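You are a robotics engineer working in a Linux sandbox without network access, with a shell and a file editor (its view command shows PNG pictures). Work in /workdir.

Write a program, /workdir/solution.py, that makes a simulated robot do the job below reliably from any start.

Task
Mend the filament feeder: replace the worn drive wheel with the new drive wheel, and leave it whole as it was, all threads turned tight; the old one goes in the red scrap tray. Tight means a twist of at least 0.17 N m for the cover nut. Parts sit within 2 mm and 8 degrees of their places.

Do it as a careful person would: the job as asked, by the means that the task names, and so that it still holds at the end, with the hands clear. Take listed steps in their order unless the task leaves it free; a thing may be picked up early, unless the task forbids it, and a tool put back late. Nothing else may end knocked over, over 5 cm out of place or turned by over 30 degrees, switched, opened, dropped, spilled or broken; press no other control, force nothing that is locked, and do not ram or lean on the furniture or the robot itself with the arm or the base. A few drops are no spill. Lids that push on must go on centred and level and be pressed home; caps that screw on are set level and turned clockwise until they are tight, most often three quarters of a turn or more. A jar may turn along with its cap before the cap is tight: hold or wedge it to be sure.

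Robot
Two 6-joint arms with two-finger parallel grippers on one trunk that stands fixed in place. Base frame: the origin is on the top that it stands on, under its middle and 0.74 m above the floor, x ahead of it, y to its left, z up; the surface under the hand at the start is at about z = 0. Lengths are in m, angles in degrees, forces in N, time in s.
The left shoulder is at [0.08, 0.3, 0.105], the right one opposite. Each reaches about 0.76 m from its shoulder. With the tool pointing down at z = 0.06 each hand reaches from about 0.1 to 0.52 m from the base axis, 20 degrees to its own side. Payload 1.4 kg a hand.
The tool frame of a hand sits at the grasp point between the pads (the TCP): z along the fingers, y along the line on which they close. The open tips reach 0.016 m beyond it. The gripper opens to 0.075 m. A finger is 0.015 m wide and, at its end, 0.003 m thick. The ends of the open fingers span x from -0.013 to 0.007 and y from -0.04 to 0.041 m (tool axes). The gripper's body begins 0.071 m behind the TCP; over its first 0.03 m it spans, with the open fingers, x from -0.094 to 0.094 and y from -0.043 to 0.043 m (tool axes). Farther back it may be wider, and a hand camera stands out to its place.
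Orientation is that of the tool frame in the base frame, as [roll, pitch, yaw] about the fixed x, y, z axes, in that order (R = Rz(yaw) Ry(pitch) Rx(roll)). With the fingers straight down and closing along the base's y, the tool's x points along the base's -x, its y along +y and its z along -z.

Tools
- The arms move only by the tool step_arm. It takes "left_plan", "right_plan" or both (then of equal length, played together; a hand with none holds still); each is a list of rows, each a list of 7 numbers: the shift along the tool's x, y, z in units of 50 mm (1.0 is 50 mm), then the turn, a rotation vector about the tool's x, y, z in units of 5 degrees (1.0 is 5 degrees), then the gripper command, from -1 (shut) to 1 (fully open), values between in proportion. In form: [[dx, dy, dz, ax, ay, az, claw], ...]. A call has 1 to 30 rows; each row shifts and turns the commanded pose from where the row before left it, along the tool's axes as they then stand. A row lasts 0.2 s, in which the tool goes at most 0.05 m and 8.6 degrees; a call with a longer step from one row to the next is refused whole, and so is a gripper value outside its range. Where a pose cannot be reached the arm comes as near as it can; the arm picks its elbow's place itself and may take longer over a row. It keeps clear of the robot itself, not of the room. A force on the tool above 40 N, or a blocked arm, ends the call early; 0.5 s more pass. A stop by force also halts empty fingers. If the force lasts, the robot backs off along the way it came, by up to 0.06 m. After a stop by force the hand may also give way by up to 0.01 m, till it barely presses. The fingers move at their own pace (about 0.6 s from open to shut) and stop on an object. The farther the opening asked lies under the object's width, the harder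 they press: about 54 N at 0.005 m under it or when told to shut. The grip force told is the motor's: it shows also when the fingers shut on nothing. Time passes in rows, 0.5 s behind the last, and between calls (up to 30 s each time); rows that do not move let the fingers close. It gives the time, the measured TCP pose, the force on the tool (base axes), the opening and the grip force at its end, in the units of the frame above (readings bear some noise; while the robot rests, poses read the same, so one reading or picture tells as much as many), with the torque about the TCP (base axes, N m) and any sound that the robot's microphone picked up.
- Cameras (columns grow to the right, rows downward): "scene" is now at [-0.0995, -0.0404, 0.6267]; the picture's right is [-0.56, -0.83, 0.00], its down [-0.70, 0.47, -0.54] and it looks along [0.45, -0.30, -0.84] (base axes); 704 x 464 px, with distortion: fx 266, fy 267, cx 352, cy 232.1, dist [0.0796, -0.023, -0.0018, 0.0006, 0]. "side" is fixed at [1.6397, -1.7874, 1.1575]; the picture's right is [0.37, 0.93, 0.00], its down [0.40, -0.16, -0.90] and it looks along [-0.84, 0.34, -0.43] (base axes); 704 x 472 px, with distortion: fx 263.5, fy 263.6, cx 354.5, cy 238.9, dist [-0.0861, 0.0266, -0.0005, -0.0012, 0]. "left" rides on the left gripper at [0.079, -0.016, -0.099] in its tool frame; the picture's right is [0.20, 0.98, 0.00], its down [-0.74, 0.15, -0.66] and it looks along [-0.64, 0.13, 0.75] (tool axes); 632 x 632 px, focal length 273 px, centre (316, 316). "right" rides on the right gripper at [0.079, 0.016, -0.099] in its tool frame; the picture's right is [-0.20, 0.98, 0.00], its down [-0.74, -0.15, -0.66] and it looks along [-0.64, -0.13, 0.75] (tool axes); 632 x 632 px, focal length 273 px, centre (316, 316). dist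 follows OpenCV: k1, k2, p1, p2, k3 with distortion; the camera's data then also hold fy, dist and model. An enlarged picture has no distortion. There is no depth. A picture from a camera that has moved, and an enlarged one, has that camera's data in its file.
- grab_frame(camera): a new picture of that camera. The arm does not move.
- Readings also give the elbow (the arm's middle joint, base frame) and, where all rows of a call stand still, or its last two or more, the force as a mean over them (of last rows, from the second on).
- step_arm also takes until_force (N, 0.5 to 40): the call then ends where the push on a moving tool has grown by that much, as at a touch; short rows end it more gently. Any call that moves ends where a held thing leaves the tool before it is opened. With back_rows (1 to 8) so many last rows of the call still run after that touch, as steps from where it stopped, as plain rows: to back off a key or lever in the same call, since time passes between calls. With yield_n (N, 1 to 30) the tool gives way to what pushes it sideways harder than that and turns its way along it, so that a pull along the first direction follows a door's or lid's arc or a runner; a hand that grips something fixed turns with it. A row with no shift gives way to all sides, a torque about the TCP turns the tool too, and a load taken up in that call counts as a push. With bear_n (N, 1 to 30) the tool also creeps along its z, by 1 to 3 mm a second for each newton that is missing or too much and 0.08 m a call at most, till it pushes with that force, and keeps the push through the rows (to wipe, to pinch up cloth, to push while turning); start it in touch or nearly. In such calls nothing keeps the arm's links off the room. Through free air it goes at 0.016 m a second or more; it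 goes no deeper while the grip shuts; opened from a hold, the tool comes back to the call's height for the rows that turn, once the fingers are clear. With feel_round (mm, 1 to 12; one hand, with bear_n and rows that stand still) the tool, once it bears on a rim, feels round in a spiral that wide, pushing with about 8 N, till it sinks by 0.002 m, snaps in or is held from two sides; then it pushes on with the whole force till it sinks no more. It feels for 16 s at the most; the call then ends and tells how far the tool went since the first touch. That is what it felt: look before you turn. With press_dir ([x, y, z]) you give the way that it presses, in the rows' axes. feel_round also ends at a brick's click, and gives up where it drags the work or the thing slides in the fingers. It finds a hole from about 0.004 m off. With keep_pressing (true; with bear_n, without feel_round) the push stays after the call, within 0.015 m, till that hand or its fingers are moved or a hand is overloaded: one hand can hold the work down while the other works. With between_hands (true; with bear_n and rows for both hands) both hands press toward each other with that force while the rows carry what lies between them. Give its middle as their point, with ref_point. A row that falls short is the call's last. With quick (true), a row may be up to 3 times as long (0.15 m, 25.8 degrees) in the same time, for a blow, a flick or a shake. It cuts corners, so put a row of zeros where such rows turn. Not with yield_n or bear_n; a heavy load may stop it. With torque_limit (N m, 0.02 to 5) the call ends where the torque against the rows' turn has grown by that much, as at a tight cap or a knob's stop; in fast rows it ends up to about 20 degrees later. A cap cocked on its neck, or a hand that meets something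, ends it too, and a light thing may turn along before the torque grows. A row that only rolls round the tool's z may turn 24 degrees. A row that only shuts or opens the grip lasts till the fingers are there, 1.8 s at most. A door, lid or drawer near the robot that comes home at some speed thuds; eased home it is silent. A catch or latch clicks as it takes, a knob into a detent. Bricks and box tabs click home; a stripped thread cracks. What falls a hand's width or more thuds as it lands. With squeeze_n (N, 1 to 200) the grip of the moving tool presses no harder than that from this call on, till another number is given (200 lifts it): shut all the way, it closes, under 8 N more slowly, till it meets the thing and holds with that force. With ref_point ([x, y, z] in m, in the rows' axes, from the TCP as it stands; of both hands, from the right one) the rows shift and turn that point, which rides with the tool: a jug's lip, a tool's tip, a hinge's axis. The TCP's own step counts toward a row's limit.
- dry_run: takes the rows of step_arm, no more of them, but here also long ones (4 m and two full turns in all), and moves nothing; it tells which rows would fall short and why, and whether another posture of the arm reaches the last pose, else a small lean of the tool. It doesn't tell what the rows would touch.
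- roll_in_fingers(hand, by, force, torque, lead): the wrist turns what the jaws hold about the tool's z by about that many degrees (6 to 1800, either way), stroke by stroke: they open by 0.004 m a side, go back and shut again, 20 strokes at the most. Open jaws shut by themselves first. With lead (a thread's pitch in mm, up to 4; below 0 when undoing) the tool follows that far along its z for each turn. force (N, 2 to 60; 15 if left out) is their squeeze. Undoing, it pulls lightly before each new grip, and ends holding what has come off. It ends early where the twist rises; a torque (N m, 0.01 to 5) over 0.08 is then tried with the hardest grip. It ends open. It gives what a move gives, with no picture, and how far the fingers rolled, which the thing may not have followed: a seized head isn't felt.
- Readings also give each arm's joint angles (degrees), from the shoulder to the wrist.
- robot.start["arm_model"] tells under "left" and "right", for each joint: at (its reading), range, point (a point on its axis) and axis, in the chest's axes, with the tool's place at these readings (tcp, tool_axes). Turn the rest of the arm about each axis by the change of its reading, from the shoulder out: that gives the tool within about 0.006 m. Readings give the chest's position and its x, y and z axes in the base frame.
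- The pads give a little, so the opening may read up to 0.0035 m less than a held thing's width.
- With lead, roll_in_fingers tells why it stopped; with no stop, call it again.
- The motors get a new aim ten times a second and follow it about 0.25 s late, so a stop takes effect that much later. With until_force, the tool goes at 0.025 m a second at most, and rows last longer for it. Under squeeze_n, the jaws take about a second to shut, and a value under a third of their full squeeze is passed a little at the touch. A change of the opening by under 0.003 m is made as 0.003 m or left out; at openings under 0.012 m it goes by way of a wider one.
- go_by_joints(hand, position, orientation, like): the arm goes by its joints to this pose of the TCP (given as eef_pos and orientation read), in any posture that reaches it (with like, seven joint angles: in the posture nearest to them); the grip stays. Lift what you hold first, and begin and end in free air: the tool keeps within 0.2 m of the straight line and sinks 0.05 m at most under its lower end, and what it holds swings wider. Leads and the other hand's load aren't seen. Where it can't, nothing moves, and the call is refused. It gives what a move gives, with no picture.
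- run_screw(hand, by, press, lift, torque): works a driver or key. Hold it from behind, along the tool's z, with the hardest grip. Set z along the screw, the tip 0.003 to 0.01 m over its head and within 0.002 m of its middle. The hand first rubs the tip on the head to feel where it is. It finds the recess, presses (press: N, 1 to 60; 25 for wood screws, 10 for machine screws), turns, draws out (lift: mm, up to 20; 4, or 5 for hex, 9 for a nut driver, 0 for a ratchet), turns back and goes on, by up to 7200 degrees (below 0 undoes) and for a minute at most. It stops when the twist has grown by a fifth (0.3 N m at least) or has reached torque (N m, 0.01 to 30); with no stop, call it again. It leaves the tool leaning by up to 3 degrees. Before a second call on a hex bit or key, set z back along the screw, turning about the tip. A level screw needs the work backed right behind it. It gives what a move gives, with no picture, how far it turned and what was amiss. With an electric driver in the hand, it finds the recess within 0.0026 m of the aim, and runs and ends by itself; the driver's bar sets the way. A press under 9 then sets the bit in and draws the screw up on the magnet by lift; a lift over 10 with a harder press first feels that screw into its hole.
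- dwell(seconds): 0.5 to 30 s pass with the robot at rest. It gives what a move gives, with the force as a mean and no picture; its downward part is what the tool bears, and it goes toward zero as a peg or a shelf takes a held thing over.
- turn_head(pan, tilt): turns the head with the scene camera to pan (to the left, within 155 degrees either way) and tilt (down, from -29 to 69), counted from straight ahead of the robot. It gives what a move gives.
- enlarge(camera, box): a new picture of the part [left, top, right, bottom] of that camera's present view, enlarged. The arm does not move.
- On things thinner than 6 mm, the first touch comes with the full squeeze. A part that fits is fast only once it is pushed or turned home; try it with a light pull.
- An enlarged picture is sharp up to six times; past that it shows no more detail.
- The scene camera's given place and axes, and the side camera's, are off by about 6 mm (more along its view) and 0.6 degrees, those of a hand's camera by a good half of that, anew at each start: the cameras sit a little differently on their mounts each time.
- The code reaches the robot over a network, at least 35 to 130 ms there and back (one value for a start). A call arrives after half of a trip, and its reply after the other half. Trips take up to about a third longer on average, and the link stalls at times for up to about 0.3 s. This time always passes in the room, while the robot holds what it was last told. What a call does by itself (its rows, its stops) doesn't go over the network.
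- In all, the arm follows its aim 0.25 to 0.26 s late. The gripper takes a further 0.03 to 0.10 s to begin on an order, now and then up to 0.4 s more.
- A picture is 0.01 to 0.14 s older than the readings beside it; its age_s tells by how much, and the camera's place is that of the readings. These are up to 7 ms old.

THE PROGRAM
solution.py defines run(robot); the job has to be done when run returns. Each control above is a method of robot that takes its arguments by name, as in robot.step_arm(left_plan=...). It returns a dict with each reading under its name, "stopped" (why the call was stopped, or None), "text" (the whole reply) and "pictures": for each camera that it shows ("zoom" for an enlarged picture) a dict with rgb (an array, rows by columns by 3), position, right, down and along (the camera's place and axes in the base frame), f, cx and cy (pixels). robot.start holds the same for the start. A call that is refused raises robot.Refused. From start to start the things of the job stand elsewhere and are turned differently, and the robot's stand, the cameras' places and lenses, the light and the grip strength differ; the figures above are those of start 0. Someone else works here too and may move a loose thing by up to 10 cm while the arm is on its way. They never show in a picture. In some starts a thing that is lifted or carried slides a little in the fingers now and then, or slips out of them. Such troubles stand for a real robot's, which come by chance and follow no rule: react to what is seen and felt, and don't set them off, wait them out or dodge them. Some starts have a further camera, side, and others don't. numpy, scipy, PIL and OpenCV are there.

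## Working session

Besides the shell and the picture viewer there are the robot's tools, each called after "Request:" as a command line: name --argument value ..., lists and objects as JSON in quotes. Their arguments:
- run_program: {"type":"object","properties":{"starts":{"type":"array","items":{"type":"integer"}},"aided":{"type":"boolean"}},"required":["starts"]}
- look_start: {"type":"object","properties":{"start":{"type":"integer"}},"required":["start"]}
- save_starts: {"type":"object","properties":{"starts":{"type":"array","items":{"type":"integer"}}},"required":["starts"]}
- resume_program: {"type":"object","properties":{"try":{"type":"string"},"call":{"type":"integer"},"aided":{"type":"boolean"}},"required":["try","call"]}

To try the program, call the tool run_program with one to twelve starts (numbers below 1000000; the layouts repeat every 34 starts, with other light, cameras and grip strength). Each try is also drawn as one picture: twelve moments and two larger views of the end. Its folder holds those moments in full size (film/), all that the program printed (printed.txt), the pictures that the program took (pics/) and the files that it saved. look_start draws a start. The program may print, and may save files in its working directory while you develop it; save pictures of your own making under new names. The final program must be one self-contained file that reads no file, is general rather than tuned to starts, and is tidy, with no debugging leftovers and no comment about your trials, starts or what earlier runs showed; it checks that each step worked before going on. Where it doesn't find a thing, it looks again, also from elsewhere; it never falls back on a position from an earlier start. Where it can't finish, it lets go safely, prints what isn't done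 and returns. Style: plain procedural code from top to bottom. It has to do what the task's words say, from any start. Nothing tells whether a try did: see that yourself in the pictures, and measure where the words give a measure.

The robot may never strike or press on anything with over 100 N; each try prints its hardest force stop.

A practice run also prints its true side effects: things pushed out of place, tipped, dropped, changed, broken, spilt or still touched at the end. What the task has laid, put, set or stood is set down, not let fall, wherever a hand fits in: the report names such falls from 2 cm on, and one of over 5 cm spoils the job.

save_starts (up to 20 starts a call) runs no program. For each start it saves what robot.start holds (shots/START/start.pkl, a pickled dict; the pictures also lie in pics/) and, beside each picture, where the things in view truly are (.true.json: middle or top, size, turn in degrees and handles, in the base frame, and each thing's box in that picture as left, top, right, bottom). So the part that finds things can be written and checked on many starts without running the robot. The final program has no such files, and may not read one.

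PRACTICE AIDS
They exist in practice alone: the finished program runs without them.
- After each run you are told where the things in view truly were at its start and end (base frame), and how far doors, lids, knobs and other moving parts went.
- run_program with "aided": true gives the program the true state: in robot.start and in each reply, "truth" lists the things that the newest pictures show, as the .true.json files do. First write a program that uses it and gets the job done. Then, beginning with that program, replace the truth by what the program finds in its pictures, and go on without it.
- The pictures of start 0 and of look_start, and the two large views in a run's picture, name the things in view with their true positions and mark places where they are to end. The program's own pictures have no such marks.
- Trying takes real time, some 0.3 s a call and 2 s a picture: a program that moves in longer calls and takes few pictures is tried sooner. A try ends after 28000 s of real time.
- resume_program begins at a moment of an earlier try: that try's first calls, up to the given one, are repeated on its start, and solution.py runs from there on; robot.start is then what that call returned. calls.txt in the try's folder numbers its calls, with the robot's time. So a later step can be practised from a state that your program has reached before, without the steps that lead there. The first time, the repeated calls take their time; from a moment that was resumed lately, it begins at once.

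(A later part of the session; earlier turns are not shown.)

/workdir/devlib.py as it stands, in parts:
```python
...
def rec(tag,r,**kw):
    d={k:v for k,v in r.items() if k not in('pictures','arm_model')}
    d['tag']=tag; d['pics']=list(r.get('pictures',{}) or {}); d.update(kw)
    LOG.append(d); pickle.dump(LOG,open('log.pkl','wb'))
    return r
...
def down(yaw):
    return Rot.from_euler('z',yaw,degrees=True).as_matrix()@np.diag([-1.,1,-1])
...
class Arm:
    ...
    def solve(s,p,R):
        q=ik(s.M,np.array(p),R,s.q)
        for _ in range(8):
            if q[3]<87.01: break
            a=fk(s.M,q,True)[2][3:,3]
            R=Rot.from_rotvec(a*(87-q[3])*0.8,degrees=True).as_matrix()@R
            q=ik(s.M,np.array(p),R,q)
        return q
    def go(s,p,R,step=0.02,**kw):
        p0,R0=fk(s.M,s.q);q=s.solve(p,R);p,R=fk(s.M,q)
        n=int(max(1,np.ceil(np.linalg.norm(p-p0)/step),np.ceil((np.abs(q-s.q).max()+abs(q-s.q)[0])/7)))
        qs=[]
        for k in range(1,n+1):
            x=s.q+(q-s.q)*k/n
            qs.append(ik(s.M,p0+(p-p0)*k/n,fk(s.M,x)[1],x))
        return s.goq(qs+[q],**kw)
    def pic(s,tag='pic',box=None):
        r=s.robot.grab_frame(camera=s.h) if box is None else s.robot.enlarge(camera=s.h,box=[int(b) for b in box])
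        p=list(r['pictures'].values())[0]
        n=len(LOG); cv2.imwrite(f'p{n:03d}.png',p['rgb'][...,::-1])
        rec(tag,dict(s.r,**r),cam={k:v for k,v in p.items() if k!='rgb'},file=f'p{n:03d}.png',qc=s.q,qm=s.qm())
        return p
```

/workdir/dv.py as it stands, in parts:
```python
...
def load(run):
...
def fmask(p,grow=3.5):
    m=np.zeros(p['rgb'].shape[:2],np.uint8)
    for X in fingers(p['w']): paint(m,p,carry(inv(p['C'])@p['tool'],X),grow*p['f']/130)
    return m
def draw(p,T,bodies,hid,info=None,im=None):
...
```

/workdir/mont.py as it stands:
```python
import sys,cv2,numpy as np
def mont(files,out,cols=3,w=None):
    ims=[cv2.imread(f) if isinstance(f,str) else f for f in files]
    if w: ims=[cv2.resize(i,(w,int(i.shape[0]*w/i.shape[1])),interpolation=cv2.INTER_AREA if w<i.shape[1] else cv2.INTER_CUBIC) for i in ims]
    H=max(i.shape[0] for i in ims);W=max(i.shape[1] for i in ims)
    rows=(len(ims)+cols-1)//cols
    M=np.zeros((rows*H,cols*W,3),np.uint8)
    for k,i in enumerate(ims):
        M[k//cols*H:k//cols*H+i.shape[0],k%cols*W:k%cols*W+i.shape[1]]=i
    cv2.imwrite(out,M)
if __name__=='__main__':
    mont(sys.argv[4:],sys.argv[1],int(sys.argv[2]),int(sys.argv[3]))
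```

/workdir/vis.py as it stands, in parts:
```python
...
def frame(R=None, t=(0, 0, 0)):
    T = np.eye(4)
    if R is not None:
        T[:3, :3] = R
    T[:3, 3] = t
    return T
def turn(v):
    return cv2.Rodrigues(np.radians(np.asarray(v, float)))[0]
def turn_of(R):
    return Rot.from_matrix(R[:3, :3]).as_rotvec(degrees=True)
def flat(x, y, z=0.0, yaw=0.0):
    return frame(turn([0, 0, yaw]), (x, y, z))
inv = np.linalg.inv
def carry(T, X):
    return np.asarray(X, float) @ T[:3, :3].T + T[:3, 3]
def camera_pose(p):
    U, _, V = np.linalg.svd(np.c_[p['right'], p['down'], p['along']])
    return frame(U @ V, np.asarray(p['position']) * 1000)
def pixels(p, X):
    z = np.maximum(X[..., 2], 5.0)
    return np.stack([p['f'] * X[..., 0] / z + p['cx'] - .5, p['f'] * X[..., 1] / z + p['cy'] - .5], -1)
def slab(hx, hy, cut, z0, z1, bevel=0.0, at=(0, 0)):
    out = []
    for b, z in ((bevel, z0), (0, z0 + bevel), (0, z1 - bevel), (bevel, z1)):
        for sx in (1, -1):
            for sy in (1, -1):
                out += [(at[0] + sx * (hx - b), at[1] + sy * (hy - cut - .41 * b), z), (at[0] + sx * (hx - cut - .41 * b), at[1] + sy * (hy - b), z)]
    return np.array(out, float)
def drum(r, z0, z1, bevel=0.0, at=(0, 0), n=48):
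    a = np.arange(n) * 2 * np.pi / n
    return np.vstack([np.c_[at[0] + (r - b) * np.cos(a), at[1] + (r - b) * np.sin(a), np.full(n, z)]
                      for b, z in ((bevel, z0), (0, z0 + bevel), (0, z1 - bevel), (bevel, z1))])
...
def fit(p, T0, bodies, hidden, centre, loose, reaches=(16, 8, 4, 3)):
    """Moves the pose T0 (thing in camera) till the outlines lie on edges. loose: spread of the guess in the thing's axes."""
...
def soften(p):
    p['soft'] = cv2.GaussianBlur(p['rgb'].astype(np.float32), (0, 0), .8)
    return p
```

View /workdir/v/a.png

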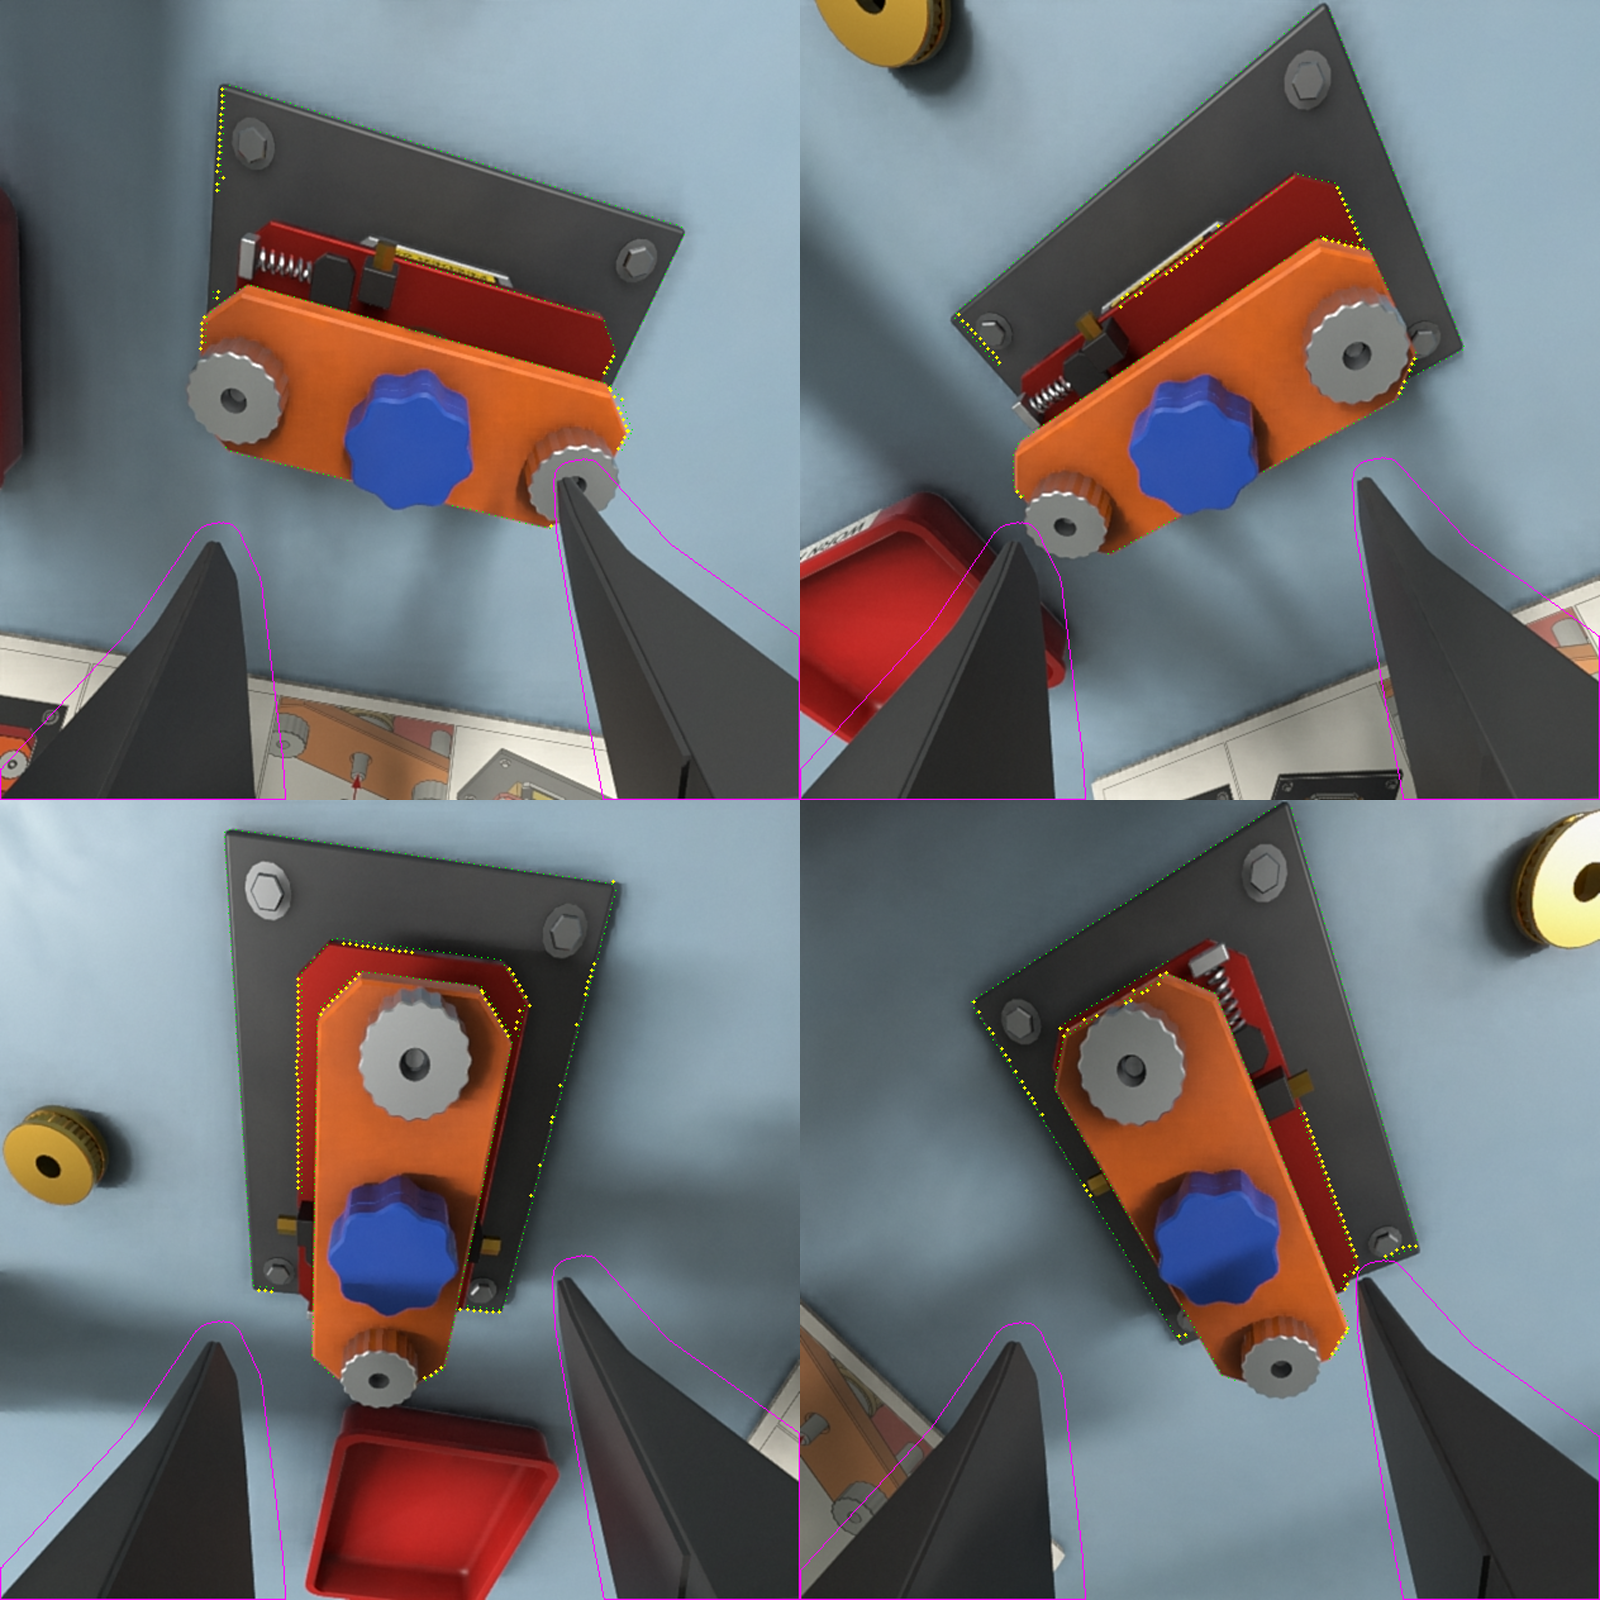

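```bash
cd /workdir; cat devlib.py > solution.py; cat >> solution.py <<'E'
def run(robot):
    r=rec('start',robot.start,model=robot.start['arm_model'])
    T={t['name']:t for t in r['truth']}
    c=np.array(T['feed knob']['centre'])
    h='left' if c[1]>0 else 'right'; sy=.3*np.sign(c[1])
    A=Arm(robot,h)
    A.go([.33,sy,.15],down(0))
    rng=np.random.default_rng(int(c[0]*1000))
    for k in range(22):
        d=rng.uniform(-1,1,2)*(.06 if k>7 else 0)
        P=np.r_[c[:2]+d,rng.uniform(.135,.16) if k>7 else .14]
        az=np.degrees(np.arctan2(P[1]-sy,P[0]-.06))
        yaw=[0,50,100,50,0,-50,-100,0][k] if k<8 else rng.uniform(-100,100)
        tilt=Rot.from_rotvec(np.r_[rng.uniform(-1,1,2)*(8 if k>14 else 0),0],degrees=True).as_matrix()
        A.claw=[1,1,.5,0,-.3,-.6,-1][k%7]
        A.go(P,tilt@down(az+yaw))
        A.pic(box=[106,20,526,440] if k>7 else [146,60,486,400])
E
```

```text
(no output)
```

Request:
run_program --starts '[8,27,26,60]' --aided true

```text
start 8: the program ran to its end; ended at 69 s after 45 calls; force stops 0; side effects: none; picture: runs/009_start8/film.png
truly, at the start (base frame, m): new drive wheel middle [0.178, -0.183, 0.009], turned 110.0 degrees; feeder cover middle [0.296, -0.142, 0.074], turned -81.0 degrees; cover nut middle [0.289, -0.097, 0.085], turned -81.0 degrees; cover nut middle [0.303, -0.188, 0.085], turned -81.0 degrees; feed knob middle [0.296, -0.142, 0.089], turned -81.0 degrees; worn drive wheel middle [0.296, -0.142, 0.051], turned -81.0 degrees; red scrap tray top [0.364, -0.352, 0.003], turned -87.0 degrees; red scrap tray middle [0.364, -0.352, 0.015], turned -87.0 degrees; masking tape middle [0.588, 0.429, 0.013], turned -81.0 degrees; leaflet middle [0.592, -0.117, 0.133], turned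 -79.0 degrees; notepad middle [0.713, -0.554, 0.004], turned 7.0 degrees
truly, at the end (base frame, m): new drive wheel middle [0.178, -0.183, 0.009], turned 110.0 degrees; feeder cover middle [0.296, -0.142, 0.074], turned -81.0 degrees; cover nut middle [0.289, -0.097, 0.085], turned -81.0 degrees; cover nut middle [0.303, -0.188, 0.085], turned -81.0 degrees; feed knob middle [0.296, -0.142, 0.089], turned -81.0 degrees; worn drive wheel middle [0.296, -0.142, 0.051], turned -81.0 degrees; red scrap tray top [0.364, -0.352, 0.003], turned -87.0 degrees; red scrap tray middle [0.364, -0.352, 0.015], turned -87.0 degrees; leaflet middle [0.592, -0.117, 0.133], turned -79.0 degrees; masking tape middle [0.588, 0.429, 0.013], turned -81.0 degrees

start 27: the program ran to its end; ended at 65 s after 45 calls; force stops 0; side effects: none; picture: runs/009_start27/film.png
truly, at the start (base frame, m): new drive wheel middle [0.217, -0.163, 0.009], turned 8.0 degrees; feeder cover middle [0.284, -0.137, 0.074], turned -77.0 degrees; cover nut middle [0.273, -0.092, 0.085], turned -77.0 degrees; cover nut middle [0.294, -0.181, 0.085], turned -77.0 degrees; feed knob middle [0.284, -0.137, 0.089], turned -77.0 degrees; worn drive wheel middle [0.284, -0.137, 0.051], turned -77.0 degrees; red scrap tray top [0.33, -0.285, 0.003], turned -171.0 degrees; red scrap tray middle [0.33, -0.285, 0.015], turned -171.0 degrees; masking tape middle [0.529, 0.456, 0.013], turned -77.0 degrees; leaflet middle [0.589, -0.032, 0.133], turned -78.0 degrees; notepad middle [0.733, -0.513, 0.004], turned 11.0 degrees
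truly, at the end (base frame, m): new drive wheel middle [0.217, -0.163, 0.009], turned 8.0 degrees; feeder cover middle [0.284, -0.137, 0.074], turned -77.0 degrees; cover nut middle [0.273, -0.092, 0.085], turned -77.0 degrees; cover nut middle [0.294, -0.181, 0.085], turned -77.0 degrees; feed knob middle [0.284, -0.137, 0.089], turned -77.0 degrees; worn drive wheel middle [0.284, -0.137, 0.051], turned -77.0 degrees; red scrap tray top [0.33, -0.285, 0.003], turned -171.0 degrees; masking tape middle [0.529, 0.456, 0.013], turned -77.0 degrees; red scrap tray middle [0.33, -0.285, 0.015], turned -171.0 degrees; leaflet middle [0.589, -0.032, 0.133], turned -78.0 degrees

start 26: the program ran to its end; ended at 65 s after 45 calls; force stops 0; side effects: none; picture: runs/009_start26/film.png
truly, at the start (base frame, m): new drive wheel middle [0.125, 0.104, 0.009], turned -104.0 degrees; feeder cover middle [0.25, 0.135, 0.074], turned -128.0 degrees; cover nut middle [0.278, 0.171, 0.085], turned -128.0 degrees; cover nut middle [0.222, 0.099, 0.085], turned -128.0 degrees; feed knob middle [0.25, 0.135, 0.089], turned -128.0 degrees; red scrap tray top [0.205, -0.07, 0.003], turned -119.0 degrees; notepad middle [0.237, -0.451, 0.004], turned -40.0 degrees; red scrap tray middle [0.205, -0.07, 0.015], turned -119.0 degrees; leaflet middle [0.562, 0.039, 0.133], turned -118.0 degrees
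truly, at the end (base frame, m): new drive wheel middle [0.125, 0.104, 0.009], turned -104.0 degrees; feeder cover middle [0.25, 0.135, 0.074], turned -128.0 degrees; cover nut middle [0.278, 0.171, 0.085], turned -128.0 degrees; cover nut middle [0.222, 0.099, 0.085], turned -128.0 degrees; feed knob middle [0.25, 0.135, 0.089], turned -128.0 degrees; red scrap tray top [0.205, -0.07, 0.003], turned -119.0 degrees; notepad middle [0.237, -0.451, 0.004], turned -40.0 degrees; red scrap tray middle [0.205, -0.07, 0.015], turned -119.0 degrees; leaflet middle [0.562, 0.039, 0.133], turned -118.0 degrees

start 60: the program ran to its end; ended at 62 s after 45 calls; force stops 0; side effects: none; picture: runs/009_start60/film.png
truly, at the start (base frame, m): new drive wheel middle [0.125, 0.104, 0.009], turned -104.0 degrees; feeder cover middle [0.25, 0.135, 0.074], turned -128.0 degrees; cover nut middle [0.278, 0.171, 0.085], turned -128.0 degrees; cover nut middle [0.222, 0.099, 0.085], turned -128.0 degrees; feed knob middle [0.25, 0.135, 0.089], turned -128.0 degrees; red scrap tray top [0.205, -0.07, 0.003], turned -119.0 degrees; notepad middle [0.237, -0.451, 0.004], turned -40.0 degrees; red scrap tray middle [0.205, -0.07, 0.015], turned -119.0 degrees; leaflet middle [0.562, 0.039, 0.133], turned -118.0 degrees
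truly, at the end (base frame, m): new drive wheel middle [0.125, 0.104, 0.009], turned -104.0 degrees; feeder cover middle [0.25, 0.135, 0.074], turned -128.0 degrees; cover nut middle [0.278, 0.171, 0.085], turned -128.0 degrees; cover nut middle [0.222, 0.099, 0.085], turned -128.0 degrees; feed knob middle [0.25, 0.135, 0.089], turned -128.0 degrees; red scrap tray top [0.205, -0.07, 0.003], turned -119.0 degrees; notepad middle [0.237, -0.451, 0.004], turned -40.0 degrees; red scrap tray middle [0.205, -0.07, 0.015], turned -119.0 degrees; leaflet middle [0.562, 0.039, 0.133], turned -118.0 degrees
```

```bash
cd /workdir; cat >> dv.py <<'E'
def hull_dist(p,X,uv):
    h=pixels(p,X);i=cv2.convexHull(h.astype(np.float32),returnPoints=False)[:,0];a=h[i];s=np.roll(a,-1,0)-a
    l=np.linalg.norm(s,axis=1);k=l>1e-2;a=a[k];n=np.c_[s[k,1],-s[k,0]]/l[k,None];n*=np.sign(np.sum(n*(a-a.mean(0)),1))[:,None]
    return (uv@n.T-np.sum(n*a,1)).max(1)
def shape_cal(views,make,par,free,centre,loose,iters=6,reaches=(6,4,3),sig=2.0):
    # views: dicts with p,T,hid
    names=list(free);par0=dict(par)
    for it in range(iters):
        B=make(par);Bs=[make(dict(par,**{k:par[k]+.02})) for k in names]
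        H=np.eye(len(names))/sig**2;g=np.array([par[k]-par0[k] for k in names])/sig**2;sh=[];al=[]
        for v in views:
            p=v['p'];T,info=fit(p,v['T'],B,v['hid'],centre,loose,reaches);v['T']=T;v['info']=info
            if not info['count']: continue
            sh.append(info['share'])
            def res(B,T): return np.hstack([hull_dist(p,carry(T,B[b][0]),info['uv'][info['body']==b]) for b in np.unique(info['body'])])
            r=res(B,T);w=np.minimum(info['score'],.5)/(1+(r/1.2)**2)**2;al.append(r)
            Js=np.array([(res(b,T)-r)/.02 for b in Bs]).T
            Jp=np.array([(res(B,T@frame(turn(d[3:]),d[:3]))-r)/.01 for d in np.eye(6)*.01]).T
            A=Jp.T@(Jp*w[:,None])+np.eye(6)*1e-3;Bm=Js.T@(Jp*w[:,None])
            H+=Js.T@(Js*w[:,None])-Bm@inv(A)@Bm.T;g+=Js.T@(w*r)-Bm@inv(A)@(Jp.T@(w*r))
        d=-np.linalg.solve(H,g)
        for k,x in zip(names,d): par[k]+=x
        print(it,np.mean(sh).round(3),np.min(sh).round(2),np.median(np.abs(np.hstack(al))).round(3),{k:round(float(par[k]),2) for k in names} if it in(0,iters-1) else '')
    print('sd',dict(zip(names,np.sqrt(np.diag(inv(H))).round(2).tolist())))
    return par
def truthF(L):
    t=[t for t in L[0]['truth'] if t['name']=='feeder cover'][0]
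    return flat(t['centre'][0]*1e3,t['centre'][1]*1e3,0,t['yaw'])
E
cat > t2.py <<'E'
from dv import *
import glob
def make(a):
    return [(drum(16,81,97),None),(drum(12,79,91,at=(46,0)),None),(drum(12,79,91,at=(-46,0)),None),(slab(a['cx'],a['cy'],a['cc'],a['cz0'],a['cz1'],a['cb']),'orange'),
 (slab(24,10,0,40,55,at=(38,-25)),None),(slab(a['rx'],a['ry'],a['rc'],a['rz0'],a['rz1'],.7),'red'),(slab(24,24,0,7,36),None),(slab(a['bx'],a['by'],.5,a['bz0'],a['bz1'],.5),'grey')]
par=dict(cx=58,cy=22,cc=8,cz0=70,cz1=79,cb=1,rx=58,ry=30,rc=8,rz0=36,rz1=41,bx=75,by=55,bz0=0,bz1=6)
views=[]
for run in sorted(glob.glob('runs/009*')):
    L,ps=load(run);F=truthF(L)
    for p in ps:
        hid=fmask(p)
        T,info=fit(p,inv(p['C'])@F,make(par),hid,np.array([0,0,70.]),[10,10,10,5,5,5],(50,40,30,16,8,4,3,3))
        if info['share']>.6: views.append(dict(p=p,T=T,hid=hid,run=run,F=F))
        else: print('bad',run,p['n'],info['share'])
par=shape_cal(views,make,par,[k for k in par if k not in('cx','cz1','cb')],np.array([0,0,70.]),[5,5,5,3,3,3],10)
pickle.dump([dict(run=v['run'],F=v['F'],T=v['T'],C=v['p']['C'],tool=v['p']['tool'],d=v['p']['d'],h=v['p']['h'],share=v['info']['share'],spread=v['info']['spread']) for v in views],open('views009.pkl','wb'))
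E
python3 t2.py
```

```text
bad runs/009_start27 5 0.5208333333333334
bad runs/009_start27 7 0.502262443438914
bad runs/009_start27 9 0.4904109589041096
0 0.862 0.73 0.186 {'cy': 22.09, 'cc': 8.47, 'cz0': 70.46, 'rx': 57.96, 'ry': 30.34, 'rc': 7.93, 'rz0': 38.12, 'rz1': 42.13, 'bx': 74.63, 'by': 54.67, 'bz0': 0.93, 'bz1': 7.95}
1 0.904 0.66 0.154 
2 0.963 0.85 0.151 
3 0.969 0.91 0.128 
4 0.972 0.91 0.121 
5 0.973 0.91 0.119 
6 0.973 0.91 0.119 
7 0.973 0.92 0.118 
8 0.973 0.91 0.118 
9 0.973 0.92 0.118 {'cy': 22.08, 'cc': 9.07, 'cz0': 70.01, 'rx': 57.68, 'ry': 31.01, 'rc': 7.89, 'rz0': 40.75, 'rz1': 42.97, 'bx': 74.32, 'by': 54.46, 'bz0': 1.58, 'bz1': 9.08}
sd {'cy': 0.02, 'cc': 0.02, 'cz0': 0.1, 'rx': 0.03, 'ry': 0.03, 'rc': 0.04, 'rz0': 0.12, 'rz1': 0.14, 'bx': 0.06, 'by': 0.05, 'bz0': 0.26, 'bz1': 0.17}
```

```bash
cd /workdir; sed -i "s/^par=dict.*/par=dict(cx=58,cy=22,cc=9,cz0=70,cz1=79,cb=1,rx=58,ry=31,rc=8,rz0=38,rz1=42,bx=75,by=55,bz0=0,bz1=8)/; s/not in('cx','cz1','cb')/not in('cx','cz1','bx','cz0')/; s/,3\],10)/,3],5)/" t2.py; python3 t2.py
cat > t3.py <<'E'
from dv import *
V=pickle.load(open('views009.pkl','rb'))
for v in V:
    if v['run'][-2:] not in ('t8','60'): continue
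    E=v['F']@inv(v['T'])@inv(v['C'])
    q=v['d']['qm'];az=np.degrees(np.arctan2(v['tool'][1,3]-(300 if v['h']=='left' else -300),v['tool'][0,3]-60))
    Z=turn([0,0,-az])
    print(v['run'][-2:],q.round(0),(q-v['d']['qc']).round(1),Z@turn_of(E),(Z@(carry(E,v['tool'][:3,3])-v['tool'][:3,3])).round(1))
E
python3 t3.py
```

```text
bad runs/009_start27 5 0.5126903553299492
bad runs/009_start27 7 0.5801354401805869
bad runs/009_start27 9 0.4827586206896552
0 0.938 0.7 0.179 {'cy': 22.09, 'cc': 9.02, 'cb': 1.03, 'rx': 58.03, 'ry': 31.1, 'rc': 8.06, 'rz0': 38.8, 'rz1': 42.13, 'by': 55.04, 'bz0': 1.1, 'bz1': 7.46}
1 0.959 0.74 0.146 
2 0.967 0.85 0.141 
3 0.969 0.87 0.131 
4 0.97 0.88 0.128 {'cy': 22.15, 'cc': 9.06, 'cb': 1.13, 'rx': 57.95, 'ry': 31.22, 'rc': 7.99, 'rz0': 40.73, 'rz1': 42.18, 'by': 55.01, 'bz0': 2.41, 'bz1': 7.19}
sd {'cy': 0.01, 'cc': 0.02, 'cb': 0.05, 'rx': 0.02, 'ry': 0.02, 'rc': 0.04, 'rz0': 0.12, 'rz1': 0.13, 'by': 0.02, 'bz0': 0.32, 'bz1': 0.08}
60 [40.  5. 96. 80. 90. -1.] [-0.7 -0.5  0.5  0.7 -0.5 -0.8] [ 2.51 -2.86  2.64] [ 2.2 -6.6 -2.2]
60 [34.  3. 98. 79. 90. 42.] [ 0.   1.  -0.8  0.6 -0.5 -1.4] [ 2.69 -2.74  2.21] [ 3.6 -5.6 -2.9]
60 [ 31.  -5. 106.  79.  90.  89.] [-0.2  0.7 -0.6  0.1 -0.3 -1.4] [ 2.76 -2.72  2.2 ] [ 3.9 -3.1 -1.5]
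60 [ 34.   1. 100.  79.  90.  44.] [-0.6 -1.   1.2  0.3 -0.4  0.9] [ 2.71 -2.75  2.81] [ 3.6 -3.8 -2.8]
60 [41.  4. 97. 79. 90.  1.] [-0.5 -0.9  1.2  0.2 -0.4  1. ] [ 2.55 -2.87  2.85] [ 2.4 -6.5 -2.5]
60 [ 47.   3.  98.  79.  89. -42.] [-0.6  0.9 -0.7  0.4 -0.6  0.8] [ 2.61 -2.84  2.77] [ 1.4 -7.9 -0.6]
60 [ 50.  -4. 105.  79.  90. -89.] [-0.6  0.8 -0.9 -0.1 -0.5  0.7] [ 2.48 -3.26  2.82] [ 1.1 -6.8  1.8]
60 [41.  4. 97. 79. 90. -1.] [ 0.3 -0.8  0.9  0.2 -0.3 -1.1] [ 2.56 -2.97  2.26] [ 2.3 -8.  -2.2]
60 [38. 11. 84. 84. 90. 42.] [ 0.2 -1.3  1.  -0.5 -0.2 -1.1] [ 2.52 -2.84  2.32] [ 4.1 -7.5 -2.5]
60 [ 34.  12.  86.  82.  90. -19.] [ 0.2  0.7 -1.   0.7 -0.2  1.1] [ 2.42 -2.98  2.48] [ 0.2 -7.7 -1.1]
60 [ 47.  18.  78.  83.  90. -17.] [-0.4 -0.9  1.  -0.7 -0.4 -0.6] [ 2.49 -3.1   2.63] [ 2.4 -8.5 -1.7]
60 [ 44.  18.  78.  83.  90. -26.] [ 0.2  0.4 -1.3  0.5 -0.4  0.8] [ 2.51 -2.94  2.5 ] [  1.6 -10.   -1.2]
60 [ 32.   9.  93.  79.  90. -28.] [ 0.1  1.1 -1.4  0.9 -0.1  0.5] [ 2.44 -2.94  2.4 ] [ 0.1 -6.9 -0.5]
60 [ 31.   9.  90.  83.  90. -20.] [ 0.3  1.2  0.6 -0.5 -0.1 -0.7] [ 2.5  -2.97  2.14] [ 0.8 -6.9 -1.3]
60 [ 58.  -1.  99.  82.  90. -88.] [-0.2  0.7 -0.8 -0.1 -0.4  1.2] [ 2.61 -3.04  2.82] [ 2.  -8.4  1.3]
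60 [ 33.   9.  91.  86.  88. -37.] [ 0.2 -0.7  0.5 -0.3  0.5 -0.7] [ 2.86 -3.27  1.98] [ 0.9 -6.3 -1.5]
60 [25.  6. 92. 77. 87. 67.] [ 0.1  1.3 -1.5  1.3  0.4 -1.1] [ 2.61 -2.42  2.34] [ 3.2 -3.6 -1.7]
60 [ 46.  -0. 102.  87.  88. -70.] [-0.2  0.9 -0.8 -0.4 -0.6  1.2] [ 2.93 -3.48  2.37] [ 1.6 -6.9 -1.2]
60 [ 40.   7.  92.  85.  95. -21.] [ 0.  -0.8  0.7  0.6 -0.8 -1. ] [ 2.43 -3.46  2.05] [ 0.8 -8.4 -1.4]
60 [ 44.  -0.  98.  87.  90. -33.] [-0.6  0.5 -0.9 -0.2  0.6  0.7] [ 2.76 -3.47  2.63] [ 1.6 -7.2 -1.5]
60 [40.  1. 98. 82. 97. 77.] [-0.3  0.9 -1.2  1.1 -0.4 -1.1] [ 2.29 -3.46  2.57] [ 5.1 -4.3 -0.4]
60 [35.  2. 95. 83. 98. 44.] [ 0.4 -0.8  0.8 -0.2 -0.5  1.1] [ 2.29 -3.56  2.44] [ 4.  -6.5 -1.6]
t8 [33. 11. 89. 80. 90.  0.] [-0.3 -0.9  1.2  0.2 -0.4  0.2] [-2.93 -0.05  1.93] [0.  0.  4.5]
t8 [ 39.  10.  90.  80.  89. -43.] [-0.5  1.1 -0.7  0.6 -0.5  0.9] [-2.89 -0.29  1.69] [-0.  -1.1  5.5]
t8 [ 42.   3.  99.  79.  89. -90.] [-0.3  0.8 -0.5  0.3 -0.6  1. ] [-2.53 -0.02  1.77] [ 1.4 -3.   5.3]
t8 [ 40.   9.  92.  79.  90. -45.] [ 0.2 -0.6  0.8 -0.4 -0.4 -0.9] [-2.88 -0.52  2.44] [0.5 0.1 6.1]
t8 [34. 12. 88. 80. 90. -1.] [ 0.4 -0.8  0.8 -0.3 -0.2 -0.7] [-2.92 -0.18  2.39] [0.4 1.4 4.3]
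t8 [28. 11. 90. 80. 90. 43.] [ 0.3  1.4 -1.   0.3 -0.2 -0.8] [-2.82  0.33  2.47] [1.3 1.7 2.5]
t8 [25.  3. 98. 79. 90. 90.] [ 0.3  1.2 -1.1  0.6 -0.1 -0.7] [-2.59  0.77  2.49] [1.8 0.6 1.8]
t8 [33. 11. 88. 80. 90.  1.] [-0.3 -0.9  1.  -0.5 -0.2  0.9] [-2.94 -0.17  1.72] [0.7 0.  4.3]
t8 [33.  9. 90. 80. 90. 81.] [-0.6  1.  -0.6 -0.1 -0.4 -0.9] [-3.12  0.85  2.07] [ 1.9 -0.7  1.6]
t8 [15.  7. 95. 79. 90. 45.] [ 0.1  1.  -1.1  0.9  0.   0.6] [-2.73  0.29  2.2 ] [0.7 1.4 2.8]
t8 [ 37.   6.  92.  83.  90. -24.] [-0.3  0.5  0.8 -0.4 -0.3  0.7] [-2.83 -0.41  1.8 ] [ 1.2 -1.   4.7]
t8 [42.  7. 94. 80. 90. 47.] [-0.5  0.8 -0.8  0.7 -0.4 -1.1] [-3.16  0.62  2.13] [ 1.1 -1.   1.8]
t8 [ 32.  -5. 104.  81.  90. -10.] [ 0.6  0.6 -0.5 -0.5 -0.2  1. ] [-2.99 -0.53  2.03] [0.5 0.7 4.8]
t8 [44.  9. 88. 82. 90. -4.] [-0.1 -1.1  1.2 -0.8 -0.3 -0.2] [-3.18 -0.3   1.94] [ 0.7 -0.6  4. ]
t8 [ 30.  -2. 100.  83.  90.  44.] [ 0.3  1.  -1.  -0.1 -0.1 -0.9] [-3.03  0.18  2.45] [0.4 0.7 2.9]
t8 [ 42.  16.  84.  83.  95. -33.] [-0.5 -0.9  0.9 -0.4 -0.8  0.5] [-2.9  -0.53  1.8 ] [1.2 0.  5.9]
t8 [29. 18. 80. 87. 93. 13.] [ 0.1 -0.5  0.4 -0.3  0.3 -1. ] [-2.81 -0.35  2.66] [1.9 1.9 4.2]
t8 [ 50.   6.  90.  82.  85. -76.] [-0.4  0.9 -0.7  0.6  0.3  0.9] [-3.02 -0.    1.71] [ 0.7 -3.3  4.1]
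t8 [ 48.   5.  93.  78.  92. -19.] [ 0.2  1.  -0.9  0.7 -0.8 -1.1] [-3.3  -0.08  2.32] [-0.1  1.   4.3]
t8 [26. 14. 85. 76. 89. 61.] [ 0.2 -0.7  0.5  0.9  0.4 -1. ] [-3.06  0.57  2.24] [0.3 1.9 2.5]
t8 [ 32.  16.  85.  87.  89. -10.] [-0.2  0.9 -1.1 -0.5 -0.4  0.8] [-2.72 -0.52  2.  ] [ 2.3 -0.1  4.2]
t8 [ 30.  12.  85.  78.  89. -45.] [ 0.3  1.  -0.6  0.8  0.3  0.7] [-2.86 -0.24  1.94] [-0.8  1.5  5.7]
```

```bash
cd /workdir; cat > t4.py <<'E'
from dv import *
import glob
def fing(a,w):
    out=[]
    for s in (1,-1):
        rings=[[(x0,s*w/2,z),(x1,s*(w/2+i),z),(x1-c,s*(w/2+t),z),(x0+c,s*(w/2+t*.5),z)] for z,x0,x1,i,t,c in
          ((a['zt'],-4,a['x1']-1.5,a['i0'],a['tt'],0),(a['zt']-1.5,a['x00'],a['x1'],a['i0'],a['t0'],0),(a['z1'],a['x01'],a['x1'],a['i1'],a['t1'],0),(-50,a['x02'],a['x1'],a['i2'],a['t2'],0))]
        out.append([np.array(rings[0]+rings[1]+rings[2],float),np.array(rings[2]+rings[3],float)])
    return out
par=dict(zt=16,x1=6.5,i0=0,i1=0,i2=1,tt=2,t0=3,t1=8.5,t2=23,z1=-13,x00=-7,x01=-34,x02=-65)
# only the tip bodies give edges; the upper bodies hide the cut
def make(a,w):
    f=fing(a,w);return [(f[0][1],None),(f[1][1],None),(f[0][0],'any'),(f[1][0],'any')]
views=[]
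for run in sorted(glob.glob('runs/009*')):
    L,ps=load(run)
    for p in ps:
        if p['w']>10: views.append(dict(p=p,run=run))
for s in range(34):
    st=pickle.load(open(f'shots/{s}/start.pkl','rb'))
    for h in ('left','right'):
        p=soften(dict(st['pictures'][h]));p['C']=camera_pose(p);p['w']=st[h+'_grip_width']*1e3;p['h']=h
        p['tool']=frame(Rot.from_euler('xyz',st[h+'_orientation'],degrees=True).as_matrix(),np.array(st[h+'_eef_pos'])*1e3)
        views.append(dict(p=p,run=h))
for v in views: v['T']=v['T0']=inv(v['p']['C'])@v['p']['tool'];v['hid']=np.zeros((632,632),np.uint8)
for h in ('left','right'):
    Ts=np.array([inv(v['T0']) for v in views if v['run']==h]);print(h,Ts.mean(0).round(4).tolist(),Ts.std(0)[:3])
ims=[]
for v in views:
    p=v['p'];v['T'],info=fit(p,v['T0'],make(par,p['w']),v['hid'],inv(v['T0'])[:3,3],[3,3,3,.3,.3,.3],(16,12,8,4,3));v['info']=info
for v in views[0:4:3]+views[20:44:21]:
    p=v['p'];ims.append(draw(p,v['T'],make(par,p['w']),v['hid'],v['info'])[340:600,80:560])
mont(ims,'v/a.png',2,900)
E
python3 t4.py
```

```text
left [[0.2031, -0.7386, -0.6428, 80.0003], [0.9792, 0.1534, 0.1331, -17.0401], [0.0003, -0.6564, 0.7544, -98.5308], [0.0, 0.0, 0.0, 1.0]] [[0.   0.   0.   0.17]
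 [0.   0.   0.   0.18]
 [0.   0.   0.   0.16]]
right [[-0.2027, -0.7387, -0.6429, 78.9094], [0.9792, -0.1528, -0.1332, 16.9186], [0.0001, -0.6565, 0.7543, -99.0411], [0.0, 0.0, 0.0, 1.0]] [[0.   0.   0.   0.14]
 [0.   0.   0.   0.15]
 [0.   0.   0.   0.14]]
```

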